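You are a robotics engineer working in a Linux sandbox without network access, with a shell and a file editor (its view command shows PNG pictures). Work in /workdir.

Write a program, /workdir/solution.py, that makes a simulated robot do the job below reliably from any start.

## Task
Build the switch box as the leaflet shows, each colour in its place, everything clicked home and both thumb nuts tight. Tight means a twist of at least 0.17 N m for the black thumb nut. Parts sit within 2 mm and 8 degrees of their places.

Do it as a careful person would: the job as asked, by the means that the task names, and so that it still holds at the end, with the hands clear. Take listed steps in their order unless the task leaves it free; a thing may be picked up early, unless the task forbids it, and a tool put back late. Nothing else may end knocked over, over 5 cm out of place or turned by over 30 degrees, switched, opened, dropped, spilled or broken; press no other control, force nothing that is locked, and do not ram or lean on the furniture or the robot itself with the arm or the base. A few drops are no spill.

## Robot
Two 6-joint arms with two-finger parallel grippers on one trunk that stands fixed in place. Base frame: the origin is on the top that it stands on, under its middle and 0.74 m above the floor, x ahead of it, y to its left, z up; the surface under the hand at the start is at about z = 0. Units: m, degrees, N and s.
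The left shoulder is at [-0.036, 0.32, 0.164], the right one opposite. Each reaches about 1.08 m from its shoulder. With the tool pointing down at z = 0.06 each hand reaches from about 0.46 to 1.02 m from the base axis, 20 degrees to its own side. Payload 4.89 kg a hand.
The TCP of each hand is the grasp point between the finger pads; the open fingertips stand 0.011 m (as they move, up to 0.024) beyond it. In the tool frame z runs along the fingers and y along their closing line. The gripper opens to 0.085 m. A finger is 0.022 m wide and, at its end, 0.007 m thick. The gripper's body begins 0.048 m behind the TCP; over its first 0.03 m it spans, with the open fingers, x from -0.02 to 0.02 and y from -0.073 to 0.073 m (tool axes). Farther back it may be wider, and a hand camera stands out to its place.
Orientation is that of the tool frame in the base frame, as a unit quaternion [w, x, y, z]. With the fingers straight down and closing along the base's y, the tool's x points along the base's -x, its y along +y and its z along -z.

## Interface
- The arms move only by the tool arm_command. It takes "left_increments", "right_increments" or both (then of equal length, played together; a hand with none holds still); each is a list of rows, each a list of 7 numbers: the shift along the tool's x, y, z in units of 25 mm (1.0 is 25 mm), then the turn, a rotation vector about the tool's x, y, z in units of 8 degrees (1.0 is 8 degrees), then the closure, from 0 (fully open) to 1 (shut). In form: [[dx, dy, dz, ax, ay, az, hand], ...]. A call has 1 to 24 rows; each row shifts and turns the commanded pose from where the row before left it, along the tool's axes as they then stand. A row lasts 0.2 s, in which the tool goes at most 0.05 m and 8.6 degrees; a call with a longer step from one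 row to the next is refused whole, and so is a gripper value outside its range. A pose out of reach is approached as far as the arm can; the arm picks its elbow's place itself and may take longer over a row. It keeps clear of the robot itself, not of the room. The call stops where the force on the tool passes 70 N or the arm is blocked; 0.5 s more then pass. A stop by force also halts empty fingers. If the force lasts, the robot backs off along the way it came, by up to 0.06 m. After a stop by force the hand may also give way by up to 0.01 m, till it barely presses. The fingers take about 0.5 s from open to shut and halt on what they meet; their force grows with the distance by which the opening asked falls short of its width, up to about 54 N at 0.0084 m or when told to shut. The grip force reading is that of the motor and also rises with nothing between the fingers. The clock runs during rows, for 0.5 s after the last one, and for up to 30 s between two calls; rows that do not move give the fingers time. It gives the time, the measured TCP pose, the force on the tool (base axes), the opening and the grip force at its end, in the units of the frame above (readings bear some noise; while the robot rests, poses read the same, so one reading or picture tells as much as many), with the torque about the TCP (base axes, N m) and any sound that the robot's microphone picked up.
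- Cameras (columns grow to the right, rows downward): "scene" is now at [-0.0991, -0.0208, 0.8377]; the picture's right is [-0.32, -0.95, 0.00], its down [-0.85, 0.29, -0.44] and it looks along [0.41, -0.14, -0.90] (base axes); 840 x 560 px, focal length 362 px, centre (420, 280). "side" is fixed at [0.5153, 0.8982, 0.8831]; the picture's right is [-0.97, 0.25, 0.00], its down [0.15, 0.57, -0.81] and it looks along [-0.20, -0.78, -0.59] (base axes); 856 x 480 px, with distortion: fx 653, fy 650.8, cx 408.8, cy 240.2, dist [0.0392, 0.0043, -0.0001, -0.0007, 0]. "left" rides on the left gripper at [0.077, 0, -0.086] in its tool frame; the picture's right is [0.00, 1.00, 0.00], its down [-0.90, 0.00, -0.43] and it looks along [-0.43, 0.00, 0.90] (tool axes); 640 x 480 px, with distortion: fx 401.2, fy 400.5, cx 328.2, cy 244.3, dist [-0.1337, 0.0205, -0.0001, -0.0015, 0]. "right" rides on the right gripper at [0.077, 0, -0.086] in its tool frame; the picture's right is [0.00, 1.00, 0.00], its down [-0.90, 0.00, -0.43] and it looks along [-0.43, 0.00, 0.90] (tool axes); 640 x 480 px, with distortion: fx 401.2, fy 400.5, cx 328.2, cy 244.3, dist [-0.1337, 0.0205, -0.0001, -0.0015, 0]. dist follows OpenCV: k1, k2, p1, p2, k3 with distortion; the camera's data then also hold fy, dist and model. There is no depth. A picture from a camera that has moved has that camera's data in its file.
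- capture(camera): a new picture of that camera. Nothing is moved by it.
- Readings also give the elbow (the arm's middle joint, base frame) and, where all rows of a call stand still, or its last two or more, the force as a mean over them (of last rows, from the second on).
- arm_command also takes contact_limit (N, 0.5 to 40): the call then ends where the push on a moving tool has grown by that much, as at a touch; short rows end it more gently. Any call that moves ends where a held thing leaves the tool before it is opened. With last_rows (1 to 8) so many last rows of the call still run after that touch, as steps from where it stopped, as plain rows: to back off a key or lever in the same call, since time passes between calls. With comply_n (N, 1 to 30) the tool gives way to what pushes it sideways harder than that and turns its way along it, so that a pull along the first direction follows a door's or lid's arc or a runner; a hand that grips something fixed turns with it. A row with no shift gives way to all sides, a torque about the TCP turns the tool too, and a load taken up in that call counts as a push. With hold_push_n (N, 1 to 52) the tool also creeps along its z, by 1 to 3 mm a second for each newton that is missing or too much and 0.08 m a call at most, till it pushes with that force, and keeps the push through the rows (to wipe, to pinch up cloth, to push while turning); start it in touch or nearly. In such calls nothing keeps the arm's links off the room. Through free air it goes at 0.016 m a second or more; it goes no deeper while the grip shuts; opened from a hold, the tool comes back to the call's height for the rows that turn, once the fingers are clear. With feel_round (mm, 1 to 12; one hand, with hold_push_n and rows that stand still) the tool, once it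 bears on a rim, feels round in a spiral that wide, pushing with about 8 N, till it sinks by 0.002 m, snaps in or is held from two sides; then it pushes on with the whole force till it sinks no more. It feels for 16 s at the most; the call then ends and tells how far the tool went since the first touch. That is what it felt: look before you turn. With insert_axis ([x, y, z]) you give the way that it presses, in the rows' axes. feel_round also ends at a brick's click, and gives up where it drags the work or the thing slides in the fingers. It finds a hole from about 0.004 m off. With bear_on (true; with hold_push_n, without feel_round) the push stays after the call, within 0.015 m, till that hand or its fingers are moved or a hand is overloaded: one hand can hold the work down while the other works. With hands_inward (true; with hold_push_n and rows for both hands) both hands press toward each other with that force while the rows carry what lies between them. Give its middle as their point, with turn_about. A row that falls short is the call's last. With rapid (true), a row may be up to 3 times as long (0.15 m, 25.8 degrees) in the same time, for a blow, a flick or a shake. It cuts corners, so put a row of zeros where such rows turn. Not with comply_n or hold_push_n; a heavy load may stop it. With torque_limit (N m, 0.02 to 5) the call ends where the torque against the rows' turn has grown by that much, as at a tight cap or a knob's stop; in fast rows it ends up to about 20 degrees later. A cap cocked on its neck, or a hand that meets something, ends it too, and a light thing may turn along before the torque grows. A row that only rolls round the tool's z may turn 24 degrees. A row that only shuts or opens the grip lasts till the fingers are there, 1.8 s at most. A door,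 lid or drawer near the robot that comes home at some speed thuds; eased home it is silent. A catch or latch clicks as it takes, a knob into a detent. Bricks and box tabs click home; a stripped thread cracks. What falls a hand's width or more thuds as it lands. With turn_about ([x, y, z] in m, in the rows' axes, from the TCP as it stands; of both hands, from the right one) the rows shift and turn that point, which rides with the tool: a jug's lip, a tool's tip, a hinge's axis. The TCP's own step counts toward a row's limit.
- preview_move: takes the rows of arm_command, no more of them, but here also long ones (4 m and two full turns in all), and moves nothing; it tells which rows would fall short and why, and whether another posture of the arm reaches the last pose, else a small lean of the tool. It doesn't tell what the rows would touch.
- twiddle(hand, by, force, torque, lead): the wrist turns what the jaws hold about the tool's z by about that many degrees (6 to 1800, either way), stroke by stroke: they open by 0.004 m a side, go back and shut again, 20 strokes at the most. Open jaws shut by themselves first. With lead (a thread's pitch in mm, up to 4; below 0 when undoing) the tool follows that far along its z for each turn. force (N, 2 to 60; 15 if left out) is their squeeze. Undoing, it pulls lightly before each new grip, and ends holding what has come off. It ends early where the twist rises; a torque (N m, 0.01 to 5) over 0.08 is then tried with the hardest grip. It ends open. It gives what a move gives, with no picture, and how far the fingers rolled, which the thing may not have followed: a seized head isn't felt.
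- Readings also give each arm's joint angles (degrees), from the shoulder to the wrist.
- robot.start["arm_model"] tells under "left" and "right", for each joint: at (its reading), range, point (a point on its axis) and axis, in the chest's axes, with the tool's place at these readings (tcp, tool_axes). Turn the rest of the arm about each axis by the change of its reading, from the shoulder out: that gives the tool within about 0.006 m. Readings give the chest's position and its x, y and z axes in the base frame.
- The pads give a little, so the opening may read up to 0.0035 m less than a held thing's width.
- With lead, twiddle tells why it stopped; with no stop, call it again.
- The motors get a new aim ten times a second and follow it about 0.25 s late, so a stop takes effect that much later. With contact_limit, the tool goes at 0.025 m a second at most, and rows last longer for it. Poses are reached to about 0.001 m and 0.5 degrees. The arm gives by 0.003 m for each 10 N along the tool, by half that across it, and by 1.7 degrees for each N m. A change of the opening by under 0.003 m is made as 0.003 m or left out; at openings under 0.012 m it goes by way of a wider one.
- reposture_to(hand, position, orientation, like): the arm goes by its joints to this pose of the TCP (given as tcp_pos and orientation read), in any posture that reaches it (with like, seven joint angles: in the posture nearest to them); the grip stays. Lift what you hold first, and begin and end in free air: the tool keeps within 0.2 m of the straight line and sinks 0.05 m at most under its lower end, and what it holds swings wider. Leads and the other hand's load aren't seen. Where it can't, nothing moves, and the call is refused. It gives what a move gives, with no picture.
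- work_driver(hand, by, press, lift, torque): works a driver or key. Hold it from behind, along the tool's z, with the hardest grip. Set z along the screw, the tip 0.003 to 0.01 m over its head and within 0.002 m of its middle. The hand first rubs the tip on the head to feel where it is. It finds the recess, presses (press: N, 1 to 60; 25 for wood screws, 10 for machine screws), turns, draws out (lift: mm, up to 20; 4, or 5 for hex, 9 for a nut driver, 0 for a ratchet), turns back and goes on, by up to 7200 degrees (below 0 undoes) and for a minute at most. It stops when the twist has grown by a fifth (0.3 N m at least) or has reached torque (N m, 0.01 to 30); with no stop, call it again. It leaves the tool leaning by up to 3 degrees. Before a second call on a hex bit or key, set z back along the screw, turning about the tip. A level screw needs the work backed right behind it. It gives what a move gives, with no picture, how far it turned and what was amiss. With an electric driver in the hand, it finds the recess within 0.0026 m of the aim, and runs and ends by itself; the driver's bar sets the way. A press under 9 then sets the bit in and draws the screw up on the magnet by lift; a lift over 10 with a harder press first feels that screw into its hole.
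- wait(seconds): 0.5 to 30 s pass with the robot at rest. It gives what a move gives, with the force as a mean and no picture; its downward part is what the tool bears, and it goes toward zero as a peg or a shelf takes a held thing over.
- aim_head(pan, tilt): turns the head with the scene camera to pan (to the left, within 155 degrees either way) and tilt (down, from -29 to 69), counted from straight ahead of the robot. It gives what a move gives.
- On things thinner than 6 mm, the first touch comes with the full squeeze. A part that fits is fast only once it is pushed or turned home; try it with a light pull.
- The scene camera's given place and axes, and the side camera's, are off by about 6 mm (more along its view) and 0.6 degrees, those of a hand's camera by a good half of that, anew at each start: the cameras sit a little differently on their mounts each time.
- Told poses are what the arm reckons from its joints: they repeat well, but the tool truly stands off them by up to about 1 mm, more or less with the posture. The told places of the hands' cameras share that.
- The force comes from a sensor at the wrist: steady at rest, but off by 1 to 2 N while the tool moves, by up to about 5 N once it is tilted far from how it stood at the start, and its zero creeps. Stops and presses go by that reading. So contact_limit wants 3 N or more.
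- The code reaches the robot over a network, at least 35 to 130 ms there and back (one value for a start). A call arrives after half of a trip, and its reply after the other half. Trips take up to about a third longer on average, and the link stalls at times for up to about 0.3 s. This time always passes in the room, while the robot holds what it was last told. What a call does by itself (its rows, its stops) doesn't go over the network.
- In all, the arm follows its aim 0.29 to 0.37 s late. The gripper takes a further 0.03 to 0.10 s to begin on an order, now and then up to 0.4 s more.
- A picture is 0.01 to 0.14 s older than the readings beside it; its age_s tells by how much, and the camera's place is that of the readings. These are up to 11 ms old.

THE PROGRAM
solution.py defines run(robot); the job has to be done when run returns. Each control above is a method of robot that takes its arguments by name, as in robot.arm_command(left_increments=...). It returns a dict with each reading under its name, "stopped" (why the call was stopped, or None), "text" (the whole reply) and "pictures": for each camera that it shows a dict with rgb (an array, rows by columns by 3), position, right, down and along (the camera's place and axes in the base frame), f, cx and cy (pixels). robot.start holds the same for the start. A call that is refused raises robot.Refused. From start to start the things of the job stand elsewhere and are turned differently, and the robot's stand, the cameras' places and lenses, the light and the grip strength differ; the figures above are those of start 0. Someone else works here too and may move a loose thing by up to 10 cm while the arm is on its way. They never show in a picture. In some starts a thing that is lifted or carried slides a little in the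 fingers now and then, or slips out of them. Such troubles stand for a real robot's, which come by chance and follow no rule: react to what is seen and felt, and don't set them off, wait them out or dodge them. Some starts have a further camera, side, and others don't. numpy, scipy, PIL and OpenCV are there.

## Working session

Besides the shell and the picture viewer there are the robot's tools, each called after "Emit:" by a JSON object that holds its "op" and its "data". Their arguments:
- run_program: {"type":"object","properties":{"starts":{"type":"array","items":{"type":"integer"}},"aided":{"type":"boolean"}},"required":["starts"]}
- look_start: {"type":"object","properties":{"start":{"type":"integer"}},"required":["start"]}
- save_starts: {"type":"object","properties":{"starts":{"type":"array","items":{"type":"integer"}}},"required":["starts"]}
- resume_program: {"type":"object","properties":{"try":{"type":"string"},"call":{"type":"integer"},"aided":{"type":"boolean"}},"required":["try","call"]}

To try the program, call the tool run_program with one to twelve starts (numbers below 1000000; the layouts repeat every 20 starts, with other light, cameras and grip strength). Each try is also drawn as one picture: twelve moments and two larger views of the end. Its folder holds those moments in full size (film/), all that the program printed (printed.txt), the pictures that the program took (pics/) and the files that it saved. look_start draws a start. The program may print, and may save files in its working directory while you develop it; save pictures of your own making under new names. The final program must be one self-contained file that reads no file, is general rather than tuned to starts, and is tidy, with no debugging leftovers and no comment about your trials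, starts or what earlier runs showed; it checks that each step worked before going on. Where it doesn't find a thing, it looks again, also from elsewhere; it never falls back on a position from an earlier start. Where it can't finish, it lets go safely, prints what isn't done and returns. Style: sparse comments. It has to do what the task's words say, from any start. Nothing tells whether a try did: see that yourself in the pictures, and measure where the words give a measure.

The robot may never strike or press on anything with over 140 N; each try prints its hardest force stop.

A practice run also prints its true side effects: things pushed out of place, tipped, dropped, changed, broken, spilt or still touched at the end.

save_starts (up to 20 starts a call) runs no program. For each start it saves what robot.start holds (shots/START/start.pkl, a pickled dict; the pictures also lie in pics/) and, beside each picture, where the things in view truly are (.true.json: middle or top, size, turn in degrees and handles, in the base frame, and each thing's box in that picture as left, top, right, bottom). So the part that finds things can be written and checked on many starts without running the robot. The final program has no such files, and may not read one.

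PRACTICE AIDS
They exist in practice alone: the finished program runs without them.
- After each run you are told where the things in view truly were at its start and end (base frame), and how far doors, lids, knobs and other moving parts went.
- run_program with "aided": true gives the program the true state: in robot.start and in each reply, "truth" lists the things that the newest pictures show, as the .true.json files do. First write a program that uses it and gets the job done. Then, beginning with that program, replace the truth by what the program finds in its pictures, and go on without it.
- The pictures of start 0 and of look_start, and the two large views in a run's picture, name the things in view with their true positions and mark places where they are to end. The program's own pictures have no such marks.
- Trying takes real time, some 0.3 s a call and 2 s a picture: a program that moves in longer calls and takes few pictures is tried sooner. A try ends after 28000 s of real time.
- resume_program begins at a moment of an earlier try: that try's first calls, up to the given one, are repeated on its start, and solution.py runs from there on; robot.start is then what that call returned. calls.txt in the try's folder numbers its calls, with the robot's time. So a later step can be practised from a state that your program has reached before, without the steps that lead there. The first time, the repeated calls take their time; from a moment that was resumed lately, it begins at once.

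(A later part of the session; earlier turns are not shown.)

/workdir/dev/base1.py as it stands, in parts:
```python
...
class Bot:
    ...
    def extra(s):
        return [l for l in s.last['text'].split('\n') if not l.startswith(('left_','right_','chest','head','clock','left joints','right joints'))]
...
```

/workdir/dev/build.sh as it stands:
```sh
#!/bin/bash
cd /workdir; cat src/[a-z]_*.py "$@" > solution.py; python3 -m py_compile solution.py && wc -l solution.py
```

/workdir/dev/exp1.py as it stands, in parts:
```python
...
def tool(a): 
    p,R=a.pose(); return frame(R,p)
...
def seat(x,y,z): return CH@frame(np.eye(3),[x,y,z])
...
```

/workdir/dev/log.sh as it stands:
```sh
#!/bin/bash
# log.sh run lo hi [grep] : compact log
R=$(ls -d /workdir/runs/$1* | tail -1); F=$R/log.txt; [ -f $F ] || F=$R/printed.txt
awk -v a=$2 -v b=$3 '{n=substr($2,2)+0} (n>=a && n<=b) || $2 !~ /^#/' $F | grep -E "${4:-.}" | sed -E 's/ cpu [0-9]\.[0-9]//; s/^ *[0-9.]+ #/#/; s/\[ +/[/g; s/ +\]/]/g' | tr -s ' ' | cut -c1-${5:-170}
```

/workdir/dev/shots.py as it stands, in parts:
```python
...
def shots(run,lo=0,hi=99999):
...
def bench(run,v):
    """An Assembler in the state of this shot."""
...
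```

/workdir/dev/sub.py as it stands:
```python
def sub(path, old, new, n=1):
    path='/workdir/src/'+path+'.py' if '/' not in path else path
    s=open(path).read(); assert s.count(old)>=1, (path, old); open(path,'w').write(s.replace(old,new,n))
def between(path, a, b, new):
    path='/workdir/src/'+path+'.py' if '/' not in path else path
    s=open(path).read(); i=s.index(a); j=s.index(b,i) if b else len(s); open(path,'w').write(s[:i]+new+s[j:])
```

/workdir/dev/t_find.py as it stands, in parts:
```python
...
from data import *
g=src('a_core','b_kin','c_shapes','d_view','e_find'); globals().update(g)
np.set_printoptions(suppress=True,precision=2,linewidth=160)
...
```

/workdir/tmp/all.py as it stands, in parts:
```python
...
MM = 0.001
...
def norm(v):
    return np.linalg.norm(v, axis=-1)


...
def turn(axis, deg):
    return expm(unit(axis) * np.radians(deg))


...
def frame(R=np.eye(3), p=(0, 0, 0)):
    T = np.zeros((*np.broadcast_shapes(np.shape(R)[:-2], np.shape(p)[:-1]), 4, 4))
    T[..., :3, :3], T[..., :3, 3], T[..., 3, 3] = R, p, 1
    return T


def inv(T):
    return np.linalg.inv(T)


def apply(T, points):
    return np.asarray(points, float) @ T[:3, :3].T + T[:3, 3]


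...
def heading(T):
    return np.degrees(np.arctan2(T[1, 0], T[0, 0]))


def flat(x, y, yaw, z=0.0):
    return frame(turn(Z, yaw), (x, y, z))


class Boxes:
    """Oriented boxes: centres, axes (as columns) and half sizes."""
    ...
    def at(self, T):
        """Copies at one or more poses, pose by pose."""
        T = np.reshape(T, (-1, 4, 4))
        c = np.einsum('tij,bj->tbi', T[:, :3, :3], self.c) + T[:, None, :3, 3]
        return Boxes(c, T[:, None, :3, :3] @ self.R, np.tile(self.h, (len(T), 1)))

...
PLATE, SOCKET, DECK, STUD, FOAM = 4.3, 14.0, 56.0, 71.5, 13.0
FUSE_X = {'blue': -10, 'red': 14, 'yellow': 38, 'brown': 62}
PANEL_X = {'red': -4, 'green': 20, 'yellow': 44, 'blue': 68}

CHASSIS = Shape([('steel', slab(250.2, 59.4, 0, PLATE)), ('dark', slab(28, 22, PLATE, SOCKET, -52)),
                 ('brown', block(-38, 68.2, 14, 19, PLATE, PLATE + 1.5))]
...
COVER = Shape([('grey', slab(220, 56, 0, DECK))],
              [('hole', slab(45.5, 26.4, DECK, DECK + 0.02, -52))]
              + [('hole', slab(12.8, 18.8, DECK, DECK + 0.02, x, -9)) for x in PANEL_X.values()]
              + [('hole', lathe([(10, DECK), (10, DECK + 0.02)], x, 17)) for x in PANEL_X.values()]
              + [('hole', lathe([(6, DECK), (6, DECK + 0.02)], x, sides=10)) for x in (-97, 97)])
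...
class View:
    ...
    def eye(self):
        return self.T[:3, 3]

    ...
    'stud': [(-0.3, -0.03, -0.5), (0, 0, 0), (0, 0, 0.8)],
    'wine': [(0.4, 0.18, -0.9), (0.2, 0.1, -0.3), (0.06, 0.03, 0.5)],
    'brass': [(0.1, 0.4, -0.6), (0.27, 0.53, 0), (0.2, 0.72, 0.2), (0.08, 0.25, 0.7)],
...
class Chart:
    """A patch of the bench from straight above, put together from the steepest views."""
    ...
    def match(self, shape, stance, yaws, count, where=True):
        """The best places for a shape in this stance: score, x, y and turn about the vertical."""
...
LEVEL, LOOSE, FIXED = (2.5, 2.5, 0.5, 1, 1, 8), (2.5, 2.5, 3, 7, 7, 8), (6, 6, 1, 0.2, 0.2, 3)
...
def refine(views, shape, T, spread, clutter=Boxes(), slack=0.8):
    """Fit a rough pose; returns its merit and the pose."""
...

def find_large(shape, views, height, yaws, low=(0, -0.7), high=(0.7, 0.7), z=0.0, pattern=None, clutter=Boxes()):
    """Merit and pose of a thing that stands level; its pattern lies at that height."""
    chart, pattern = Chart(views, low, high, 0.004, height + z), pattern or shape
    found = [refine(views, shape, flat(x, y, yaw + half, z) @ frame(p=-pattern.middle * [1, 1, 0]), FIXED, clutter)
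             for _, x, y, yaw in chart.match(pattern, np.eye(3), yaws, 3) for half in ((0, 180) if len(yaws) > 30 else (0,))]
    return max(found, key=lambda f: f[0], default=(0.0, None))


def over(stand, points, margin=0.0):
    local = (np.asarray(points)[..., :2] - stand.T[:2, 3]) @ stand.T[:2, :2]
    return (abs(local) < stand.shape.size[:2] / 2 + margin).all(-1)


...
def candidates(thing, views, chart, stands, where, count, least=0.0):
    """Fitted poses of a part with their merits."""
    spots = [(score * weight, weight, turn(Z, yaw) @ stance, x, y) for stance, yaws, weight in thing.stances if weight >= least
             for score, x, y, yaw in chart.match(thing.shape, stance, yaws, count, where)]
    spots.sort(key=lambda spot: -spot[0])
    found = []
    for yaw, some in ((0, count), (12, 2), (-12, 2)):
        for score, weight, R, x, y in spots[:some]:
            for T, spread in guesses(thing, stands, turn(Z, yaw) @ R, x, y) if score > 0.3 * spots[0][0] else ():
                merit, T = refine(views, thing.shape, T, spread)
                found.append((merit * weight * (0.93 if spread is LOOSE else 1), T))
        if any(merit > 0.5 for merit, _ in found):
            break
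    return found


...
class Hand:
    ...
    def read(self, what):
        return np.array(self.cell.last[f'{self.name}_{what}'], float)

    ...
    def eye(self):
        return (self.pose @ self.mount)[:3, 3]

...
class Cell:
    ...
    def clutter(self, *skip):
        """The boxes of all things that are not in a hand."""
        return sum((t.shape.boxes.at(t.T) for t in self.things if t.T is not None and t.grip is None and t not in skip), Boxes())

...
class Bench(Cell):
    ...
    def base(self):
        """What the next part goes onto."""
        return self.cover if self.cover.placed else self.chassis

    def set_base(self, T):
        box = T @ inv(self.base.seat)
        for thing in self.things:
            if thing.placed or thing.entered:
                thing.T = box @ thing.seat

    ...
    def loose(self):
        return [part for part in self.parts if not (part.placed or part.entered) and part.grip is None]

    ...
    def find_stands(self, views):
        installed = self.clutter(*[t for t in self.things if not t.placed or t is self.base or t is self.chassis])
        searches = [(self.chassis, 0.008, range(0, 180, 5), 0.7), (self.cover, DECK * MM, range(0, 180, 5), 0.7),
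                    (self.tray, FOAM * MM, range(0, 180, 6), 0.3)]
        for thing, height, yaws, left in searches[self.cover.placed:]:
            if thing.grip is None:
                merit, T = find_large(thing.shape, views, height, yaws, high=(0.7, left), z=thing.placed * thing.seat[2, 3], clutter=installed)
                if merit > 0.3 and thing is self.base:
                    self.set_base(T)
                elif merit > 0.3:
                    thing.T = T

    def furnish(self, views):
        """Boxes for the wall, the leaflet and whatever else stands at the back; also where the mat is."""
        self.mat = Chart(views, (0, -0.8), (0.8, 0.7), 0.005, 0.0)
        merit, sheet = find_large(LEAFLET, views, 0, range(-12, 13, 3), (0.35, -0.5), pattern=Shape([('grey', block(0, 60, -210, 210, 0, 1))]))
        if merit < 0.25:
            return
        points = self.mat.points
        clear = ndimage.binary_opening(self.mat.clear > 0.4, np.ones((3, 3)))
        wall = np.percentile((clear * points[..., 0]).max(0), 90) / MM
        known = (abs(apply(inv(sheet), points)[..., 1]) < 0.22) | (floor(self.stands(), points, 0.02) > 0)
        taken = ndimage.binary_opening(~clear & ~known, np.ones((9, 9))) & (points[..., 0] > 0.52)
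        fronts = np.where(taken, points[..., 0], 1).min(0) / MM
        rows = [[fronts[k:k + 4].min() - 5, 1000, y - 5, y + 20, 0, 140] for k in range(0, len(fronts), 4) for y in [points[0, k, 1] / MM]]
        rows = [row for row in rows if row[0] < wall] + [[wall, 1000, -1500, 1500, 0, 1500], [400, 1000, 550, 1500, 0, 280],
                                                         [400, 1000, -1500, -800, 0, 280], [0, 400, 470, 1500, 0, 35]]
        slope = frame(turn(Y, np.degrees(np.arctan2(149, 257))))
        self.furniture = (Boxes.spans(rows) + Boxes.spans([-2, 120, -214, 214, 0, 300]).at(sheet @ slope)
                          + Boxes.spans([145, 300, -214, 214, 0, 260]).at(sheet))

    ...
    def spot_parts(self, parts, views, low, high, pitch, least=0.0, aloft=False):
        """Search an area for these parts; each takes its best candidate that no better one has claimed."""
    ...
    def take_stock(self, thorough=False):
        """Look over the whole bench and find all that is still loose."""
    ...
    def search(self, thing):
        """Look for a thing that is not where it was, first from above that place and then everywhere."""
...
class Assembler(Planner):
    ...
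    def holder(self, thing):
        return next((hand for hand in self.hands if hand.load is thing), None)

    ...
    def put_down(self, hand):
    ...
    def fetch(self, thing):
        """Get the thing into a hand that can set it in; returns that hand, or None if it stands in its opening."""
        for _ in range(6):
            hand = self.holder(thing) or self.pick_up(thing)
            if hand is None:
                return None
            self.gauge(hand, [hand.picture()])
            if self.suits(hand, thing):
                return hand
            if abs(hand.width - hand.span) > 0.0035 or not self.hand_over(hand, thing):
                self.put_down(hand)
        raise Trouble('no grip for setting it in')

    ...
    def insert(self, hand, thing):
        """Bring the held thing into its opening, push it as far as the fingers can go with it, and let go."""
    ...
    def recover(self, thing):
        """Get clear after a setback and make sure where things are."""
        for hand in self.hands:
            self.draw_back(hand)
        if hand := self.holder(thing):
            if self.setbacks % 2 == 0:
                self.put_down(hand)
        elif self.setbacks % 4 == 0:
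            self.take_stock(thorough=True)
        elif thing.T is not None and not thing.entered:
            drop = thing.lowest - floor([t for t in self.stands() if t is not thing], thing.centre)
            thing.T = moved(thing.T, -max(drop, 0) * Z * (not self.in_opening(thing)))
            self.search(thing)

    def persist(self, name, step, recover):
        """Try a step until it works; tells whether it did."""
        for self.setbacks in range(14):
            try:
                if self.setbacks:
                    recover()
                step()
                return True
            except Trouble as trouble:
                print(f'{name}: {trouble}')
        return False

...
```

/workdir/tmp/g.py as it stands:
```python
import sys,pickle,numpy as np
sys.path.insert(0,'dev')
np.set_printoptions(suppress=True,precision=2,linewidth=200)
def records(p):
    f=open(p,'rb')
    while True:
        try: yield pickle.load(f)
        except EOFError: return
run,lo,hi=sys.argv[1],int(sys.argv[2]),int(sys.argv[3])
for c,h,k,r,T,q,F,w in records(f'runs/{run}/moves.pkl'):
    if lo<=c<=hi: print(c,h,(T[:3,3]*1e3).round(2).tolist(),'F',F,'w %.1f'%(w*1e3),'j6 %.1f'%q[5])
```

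```bash
cd /workdir; export OMP_NUM_THREADS=1 OPENBLAS_NUM_THREADS=1; python3 - <<'E'
import sys; sys.path.insert(0,'dev')
from sub import *
sub('e_find',"'wine': [(0.4, 0.18, -0.9),","'wine': [(-0.45, 0.03, -1.5), (0.1, 0.25, -1.2), (0.4, 0.18, -0.9),")
between('e_find','def find_large(','def over(','''def find_large(shape, views, height, yaws, low=(0, -0.7), high=(0.7, 0.7), z=0.0, pattern=None, riders=Boxes(), known=None):
    """Merit and pose of a thing that stands level; its pattern lies at that height and its riders hide some of it."""
    chart, pattern = Chart(views, low, high, 0.004, height + z), pattern or shape
    poses = [flat(x, y, yaw + half, z) @ frame(p=along * X - pattern.middle * [1, 1, 0]) for _, x, y, yaw in chart.match(pattern, np.eye(3), yaws, 3)
             for half in ((0, 180) if len(yaws) > 30 else (0,)) for along in ((0, -PITCH, PITCH) if shape is COVER else (0,))]
    return max((refine(views, shape, T, FIXED, riders.at(T)) for T in [known, *poses] if T is not None), key=lambda f: f[0], default=(0.0, None))


''')
sub('c_shapes',"PANEL_X = {'red': -4, 'green': 20, 'yellow': 44, 'blue': 68}\n","PANEL_X = {'red': -4, 'green': 20, 'yellow': 44, 'blue': 68}\nPITCH = 24 * MM\n")
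between('g_bench',"        installed = self.clutter(*[t for t in self.things if not t.placed","    def furnish(",'''        fitted = sum((part.shape.boxes.at(inv(self.base.seat) @ part.seat) for part in self.parts[5 * self.cover.placed:] if part.placed), Boxes())
        searches = [(self.chassis, 0.008, range(0, 180, 5), 0.7), (self.cover, DECK * MM, range(0, 180, 5), 0.7),
                    (self.tray, FOAM * MM, range(0, 180, 6), 0.3)]
        for thing, height, yaws, left in searches[self.cover.placed:]:
            if thing.grip is None:
                merit, T = find_large(thing.shape, views, height, yaws, high=(0.7, left), z=thing.placed * thing.seat[2, 3],
                                      riders=fitted if thing is self.base else Boxes(), known=thing.T)
                if merit > 0.3 and thing is self.base:
                    self.set_base(T)
                elif merit > 0.3:
                    thing.T = T

''')
between('e_find',"    spots = [(score * weight, weight, turn(Z, yaw) @ stance, x, y) for stance","    found = []\n    for yaw, some",'''    spots = [(score * weight, weight, turn(Z, yaw) @ stance, x, y, rank) for stance, yaws, weight in thing.stances if weight >= least
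             for rank, (score, x, y, yaw) in enumerate(chart.match(thing.shape, stance, yaws, count, where))]
    spots = [spot[:5] for k, spot in enumerate(sorted(spots, key=lambda spot: -spot[0])) if k < count or spot[5] == 0]
''')
sub('e_find',"for yaw, some in ((0, count), (12, 2), (-12, 2)):","for yaw, some in ((0, None), (12, 2), (-12, 2)):")
sub('e_find','''"""Fitted poses of a part with their merits."""''','''"""Fitted poses of a part with their merits: at the best spots of all and at the best one for each stance."""''')
between('i_job',"        if hand := self.holder(thing):\n            if self.setbacks % 2 == 0:","            drop = ",'''        hand = self.holder(thing)
        if hand and self.setbacks % 2 == 0:
            self.put_down(hand)
        if self.setbacks % 4 == 0:
            self.take_stock(thorough=True)
        elif not hand and thing.T is not None and not thing.entered:
''')
E
cat > tmp/a.py <<'E'
exec(open('/workdir/dev/shots.py').read())
import time
run='036_start85'
for lo,hi in ((474,504),(513,543),(551,580),(748,780),(908,940)):
    vs=shots(run,lo,hi); b=bench(run,shots(run,474,504)[0]); t=time.time(); b.cover.T=None; b.find_stands(vs); print(len(vs),b.cover.T[:3,3]*1e3,round(heading(b.cover.T),1),'%.0f s'%(time.time()-t)); t=time.time()
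    r=b.spot_parts(b.loose(),vs,(0,-.72),(.68,.46),.002,0.0,True)
    print('%.0f s'%(time.time()-t),*['%s %.2f %s'%(p.name[:1]+p.kind,m,(apply(T,p.shape.middle)*1e3).round().astype(int)) for p,(m,T) in r.items()])
for c in (1106,1110):
    v=shots(run,c,c)[0]; m=v.by['meter']; print(refine([v],m.shape,m.T,LEVEL)[0])
E
python3 tmp/a.py; dev/log.sh 036_start87 285 306 'bear|left|!' 400
```

```text
14 [395.49 131.78   4.75] -109.5 3 s
16 s grocker 0.46 [ 369 -296    7] rrocker 0.45 [254 111   7] glamp 0.39 [ 504 -223    6] yrocker 0.39 [ 203 -329    7] brocker 0.37 [164 -70   7] rlamp 0.35 [151  87   6] mmeter 0.31 [457  44  14] blamp 0.30 [257  37   6] ylamp 0.27 [263 -22   6]
14 [396.01 131.35   4.15] -109.5 3 s
12 s grocker 0.45 [ 370 -296    7] glamp 0.42 [ 505 -222    6] rrocker 0.39 [254 111   7] yrocker 0.39 [ 204 -330    7] brocker 0.38 [164 -70   7] rlamp 0.38 [151  87   6] blamp 0.32 [257  37   6] mmeter 0.27 [458  44  14] ylamp 0.27 [263 -22   5]
14 [395.36 131.94   4.53] -109.5 3 s
15 s grocker 0.46 [ 369 -296    7] rrocker 0.44 [254 112   7] brocker 0.39 [164 -70   7] glamp 0.38 [ 505 -223    6] yrocker 0.38 [ 204 -329    7] rlamp 0.35 [151  87   6] mmeter 0.30 [457  44  14] blamp 0.30 [257  37   6] ylamp 0.27 [263 -23   6]
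15 [395.55 131.77   4.57] -109.5 3 s
14 s grocker 0.49 [ 370 -296    7] rlamp 0.41 [150  88   6] blamp 0.40 [257  38   6] yrocker 0.40 [ 204 -330    7] glamp 0.40 [ 505 -222    6] brocker 0.40 [164 -70   7] rrocker 0.40 [254 111   7] ylamp 0.31 [263 -22   6] mmeter 0.29 [458  44  14]
15 [396.12 131.59   4.41] -109.5 3 s
13 s grocker 0.52 [ 370 -296    7] rrocker 0.43 [254 111   7] glamp 0.42 [ 505 -222    6] brocker 0.40 [164 -70   7] yrocker 0.37 [ 204 -330    7] rlamp 0.35 [151  87   6] blamp 0.32 [257  37   6] mmeter 0.28 [458  44  14] ylamp 0.26 [263 -22   6]
0.6606554915289231
0.6507147761374152
#288 left 7.03 side [-0.3 0.01] F [0.3 -0.3 0.1]
#290 yields left -> True
#290 enter left relay -> True
#294 bear 6.9:21(1,0) 6.0:26(2,-2) 5.1:32(0,-2) 5.1:-0(0,-3)
#303 ! stopped in row 2 (left hand): the force on the tool passed its limit at 70 N (the readings are from after the stop); the commanded heard: snap
#304 bear 6.9:0(0,-0) 6.6:10(0,1) 6.5:22(-0,-0) 6.4:30(0,-2) 2.6:0(0,-0)* 2.5:0(-0,-0)
#304 press left relay -> True
```

```bash
cd /workdir; cat > dev/snaps.py <<'E'
import sys,glob,re
for d in sorted(glob.glob('/workdir/runs/%s_*'%sys.argv[1])):
    cur=None; snaps={}; tw=[]; extra=[]
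    for l in open(d+'/log.txt'):
        m=re.search(r'===== (\w+ \w+|\w+) ',l)
        if m: cur=m.group(1).replace(' None',''); snaps.setdefault(cur,0)
        if 'heard' in l:
            h=l[l.index('heard'):].strip()
            if 'snap' in h or 'click' in h: snaps[cur]=snaps.get(cur,0)+1
            else: extra.append((cur,h[:40]))
        if ' twists ' in l: v=[float(x) for x in l.split('twists')[1].split()]; tw.append('%.2f'%max(sum(v[i:i+4])/4 for i in range(len(v)-3)))
        if 'SETBACK' in l: extra.append(l.split()[1]+l.split('SETBACK')[1].rstrip()[:38])
    print(d[-8:],'nosnap/multi:',{k:v for k,v in snaps.items() if v!=1 and 'nut' not in k and k!='cover'},'twist',*tw,*extra[:8])
E
python3 dev/snaps.py 036
```

```text
_start80 nosnap/multi: {} twist 0.28 0.29
_start81 nosnap/multi: {} twist 0.28 0.32 #326 first nut the grip missed
_start82 nosnap/multi: {} twist 0.30 0.31
_start83 nosnap/multi: {} twist 0.31 0.33
_start84 nosnap/multi: {} twist 0.32 0.30
_start85 nosnap/multi: {'meter': 0} twist 0.33 0.28 #164 yellow fuse it slipped out of the fin #467 meter it slipped out of the fingers #1052 meter it could not be sighted #1279 meter it does not go in #1423 meter it does not go in #1584 meter it does not go in #1728 meter it does not go in #1892 meter it does not go in
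_start86 nosnap/multi: {} twist 0.28 0.32 #194 brown fuse it slipped out of the fing
_start87 nosnap/multi: {} twist 0.31 0.33
_start88 nosnap/multi: {} twist 0.34 0.30
_start89 nosnap/multi: {} twist 0.31 0.34 #47 blue fuse it slipped out of the finge #160 yellow fuse it slipped out of the fin #271 brown fuse it slipped out of the fing
_start93 nosnap/multi: {} twist 0.34 0.32
_start94 nosnap/multi: {} twist 0.31 0.30 #110 red fuse the grip missed #327 relay the grip missed
```

```bash
cd /workdir; export OMP_NUM_THREADS=1 OPENBLAS_NUM_THREADS=1; dev/log.sh 036_start81 314 345 'pick|confirm|spot|SETBACK|!|=====' 150; python3 tmp/g.py 036_start81 320 326 | cut -c1-200; dev/log.sh 036_start94 96 130 'pick|confirm|spot|SETBACK|!|=====' 150;  python3 tmp/g.py 036_start94 103 110 | cut -c1-200; dev/log.sh 036_start94 296 350 'pick|confirm|spot|SETBACK|!|=====|slide' 150;  python3 tmp/g.py 036_start94 321 327 | cut -c1-200
```

```text
#315 ===== first nut [160. -227. 8.]
#315 any_pick first nut -> pick left w24.7 o35.7 tilt0 p[0. 0. 31.2]
#318 spot fnut 0.63
#318 any_pick first nut -> pick left w24.7 o35.7 tilt0 p[0. 0. 31.2]
#320 confirm True merit 0.63 0.66 change [0.1 -0.1 -0.1] at [159.5 -227. 8.] low 0.0 up [-0. 0. 1.]
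#326 pick_up first nut TROUBLE the grip missed
#326 SETBACK first nut the grip missed
#331 spot fnut 0.60
#333 spot fnut 0.62
#333 spot snut 0.65
#333 ===== first nut [148. -169. 8.]
#333 any_pick first nut -> pick left w24.7 o35.7 tilt0 p[0. 0. 31.2]
#335 spot fnut 0.60
#335 spot snut 0.61
#335 any_pick first nut -> pick left w24.7 o35.7 tilt0 p[0. 0. 31.2]
#337 confirm True merit 0.60 0.66 change [0.2 0. -0.1] at [147.9 -168.6 8.] low -0.0 up [-0. -0. 1.]
#343 pick_up first nut -> left
321 left [159.4, -227.2, 61.2] F [-0.9 -0.2  0.1] w 36.0 j6 -89.1
322 left [159.4, -227.3, 37.0] F [-0.9 -1.1  0.4] w 36.0 j6 -89.1
323 left [159.5, -227.3, 31.6] F [-0.5 -1.1  0. ] w 36.0 j6 -89.0
324 left [159.5, -227.3, 31.6] F [-0.5 -1.2  0.1] w 0.0 j6 -89.0
325 left [159.5, -227.3, 31.6] F [-0.6 -1.1  0. ] w 36.0 j6 -89.0
326 left [159.2, -227.0, 81.5] F [-0.9 -0.5 -0.8] w 36.0 j6 -89.0
#96 ! heard: snap
#98 ===== red fuse [201. 201. 2.]
#98 any_pick red fuse -> pick right w18.2 o29.2 tilt0 p[-6.4 -0. 22.9]
#101 spot rfuse 0.83
#101 any_pick red fuse -> pick right w18.2 o29.2 tilt0 p[-6.4 -0. 22.9]
#103 spot rfuse 0.54
#103 confirm True merit 0.83 0.25 change [-0. -0. 0.1] at [201.8 201.2 2.3] low 0.1 up [1. 0. 0.06]
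#110 pick_up red fuse TROUBLE the grip missed
#110 SETBACK red fuse the grip missed
#113 spot rfuse 0.76
#115 spot rfuse 0.82
#115 spot blamp 0.54
#115 ===== red fuse [197. 129. 2.]
#115 any_pick red fuse -> pick right w18.2 o29.2 tilt0 p[7.2 0. 22.9]
#117 spot rfuse 0.79
#117 spot blamp 0.54
#117 any_pick red fuse -> pick right w18.2 o29.2 tilt0 p[7.2 0. 22.9]
#119 confirm True merit 0.79 0.74 change [-0. 0. 0.2] at [197.2 129.1 2.3] low 0.1 up [1. 0. 0.05]
#126 pick_up red fuse -> right
104 right [211.8, 201.2, 54.8] F [ 0.4 -0.3 -0.4] w 29.6 j6 -111.4
105 right [211.3, 201.1, 30.8] F [0.1 0.6 0.1] w 29.6 j6 -111.4
106 right [211.4, 200.5, 28.5] F [0.  0.3 0.5] w 29.6 j6 -111.5
107 right [211.4, 200.2, 24.0] F [-0.2  0.6  0.9] w 29.6 j6 -111.5
108 right [211.4, 200.1, 24.3] F [-0.2 -0.5  1.8] w 0.0 j6 -111.5
109 right [211.4, 200.1, 24.2] F [0.5 0.5 0. ] w 28.7 j6 -111.5
110 right [211.3, 200.0, 73.8] F [-0.1  0.5 -0.6] w 28.7 j6 -111.5
#304 ! heard: snap
#307 ===== relay [333. -16. 8.]
#307 any_pick relay -> None
#310 spot rrelay 0.65
#310 any_pick relay -> None
#317 slide relay left -> None
#317 any_pick relay -> pick left w22.4 o27.4 tilt1 p[1. 0. 28.5]
#319 spot rrelay 0.71
#319 spot brocker 0.56
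#319 spot glamp 0.54
#319 any_pick relay -> pick left w22.4 o33.4 tilt0 p[1. 0. 29.2]
#321 confirm True merit 0.71 0.62 change [0.6 -0.2 0.] at [364.2 -13.2 7.7] low 0.0 up [0.01 1. 0.]
#327 pick_up relay TROUBLE the grip missed
#327 SETBACK relay the grip missed
#330 spot rrelay 0.45
#332 spot rrelay 0.48
#332 spot brocker 0.53
#332 spot glamp 0.47
#332 ===== relay [365. -13. 8.]
#332 any_pick relay -> pick right w32.0 o43.0 tilt0 p[5.4 -8.7 16.2]
#335 spot rrelay 0.59
#335 spot brocker 0.59
#335 spot glamp 0.52
#335 any_pick relay -> pick right w32.0 o43.0 tilt4 p[3.2 -8.7 17.]
#337 confirm True merit 0.65 0.51 change [0. -0.4 -0.2] at [364.4 -13.4 8.4] low 0.0 up [0.01 1. -0.05]
#343 pick_up relay -> right
#349 any_pick relay -> pick right w22.4 o33.4 tilt0 p[-0.1 -0. 17.2]
322 left [374.8, -11.8, 67.3] F [ 0.4  1.1 -0.1] w 33.2 j6 38.4
323 left [374.8, -11.9, 42.3] F [ 0.5  0.7 -0.8] w 33.2 j6 38.4
324 left [374.1, -13.1, 37.4] F [ 1.3  1.1 -0.3] w 33.2 j6 38.9
325 left [374.4, -13.2, 39.5] F [-0.3  2.3  5.2] w 0.0 j6 38.9
326 left [374.4, -13.2, 39.5] F [ 0.5  1.3 -0.8] w 34.0 j6 38.9
327 left [374.4, -12.4, 87.1] F [ 0.4  0.2 -1.5] w 34.0 j6 38.8
```

```bash
cd /workdir; export OMP_NUM_THREADS=1 OPENBLAS_NUM_THREADS=1; python3 - <<'E'
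import sys; sys.path.insert(0,'dev')
from sub import *
sub('i_job',"            except Trouble as trouble:\n                print(f'{name}: {trouble}')","            except (Trouble, ValueError, IndexError) as trouble:\n                print(f'{name}: {trouble}')")
E
cat > tmp/a.py <<'E'
exec(open('/workdir/dev/shots.py').read())
import time,sys
for run in sys.argv[1:]:
    vs=shots(run,0,34); ref=shots(run,35,45)[0]; b=bench(run,vs[0]); t=time.time()
    for v in vs: v.T=v.tool@ref.hands[v.hand=='right'][3]
    b.survey=lambda: vs; b.mat=None
    for th in b.things: th.T=None
    b.take_stock()
    bad=[(p.name,None if p.T is None else (p.centre*1e3).round(),None if q.T is None else (q.centre*1e3).round()) for p,q in zip(b.things,ref.things) if p.T is None or q.T is None or norm(p.centre-q.centre)>.004]
    print(run,len(vs),'%.0f s'%(time.time()-t),bad,flush=True)
E
(python3 tmp/a.py 036_start80 036_start81 036_start82 036_start85 036_start88 036_start89 > tmp/o1 2>&1 & python3 tmp/a.py 036_start93 036_start94 035_start10 035_start11 035_start12 035_start18 > tmp/o2 2>&1; wait); cut -c1-300 tmp/o1 tmp/o2; dev/build.sh dev/trace.py; rm -rf tmp/src037; cp -r src tmp/src037
```

```text
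036_start80 14 13 s []
036_start81 14 14 s []
036_start82 14 13 s []
036_start85 14 13 s []
036_start88 14 14 s []
036_start89 14 12 s [('brown fuse', array([369., -53.,  16.]), None)]
036_start93 14 12 s []
036_start94 14 13 s []
Traceback (most recent call last):
  File "/workdir/tmp/a.py", line 4, in <module>
    vs=shots(run,0,34); ref=shots(run,35,45)[0]; b=bench(run,vs[0]); t=time.time()
                                                   ~~~~~^^^^^^^^^^^
  File "<string>", line 41, in bench
IndexError: list index out of range
2277 solution.py
```

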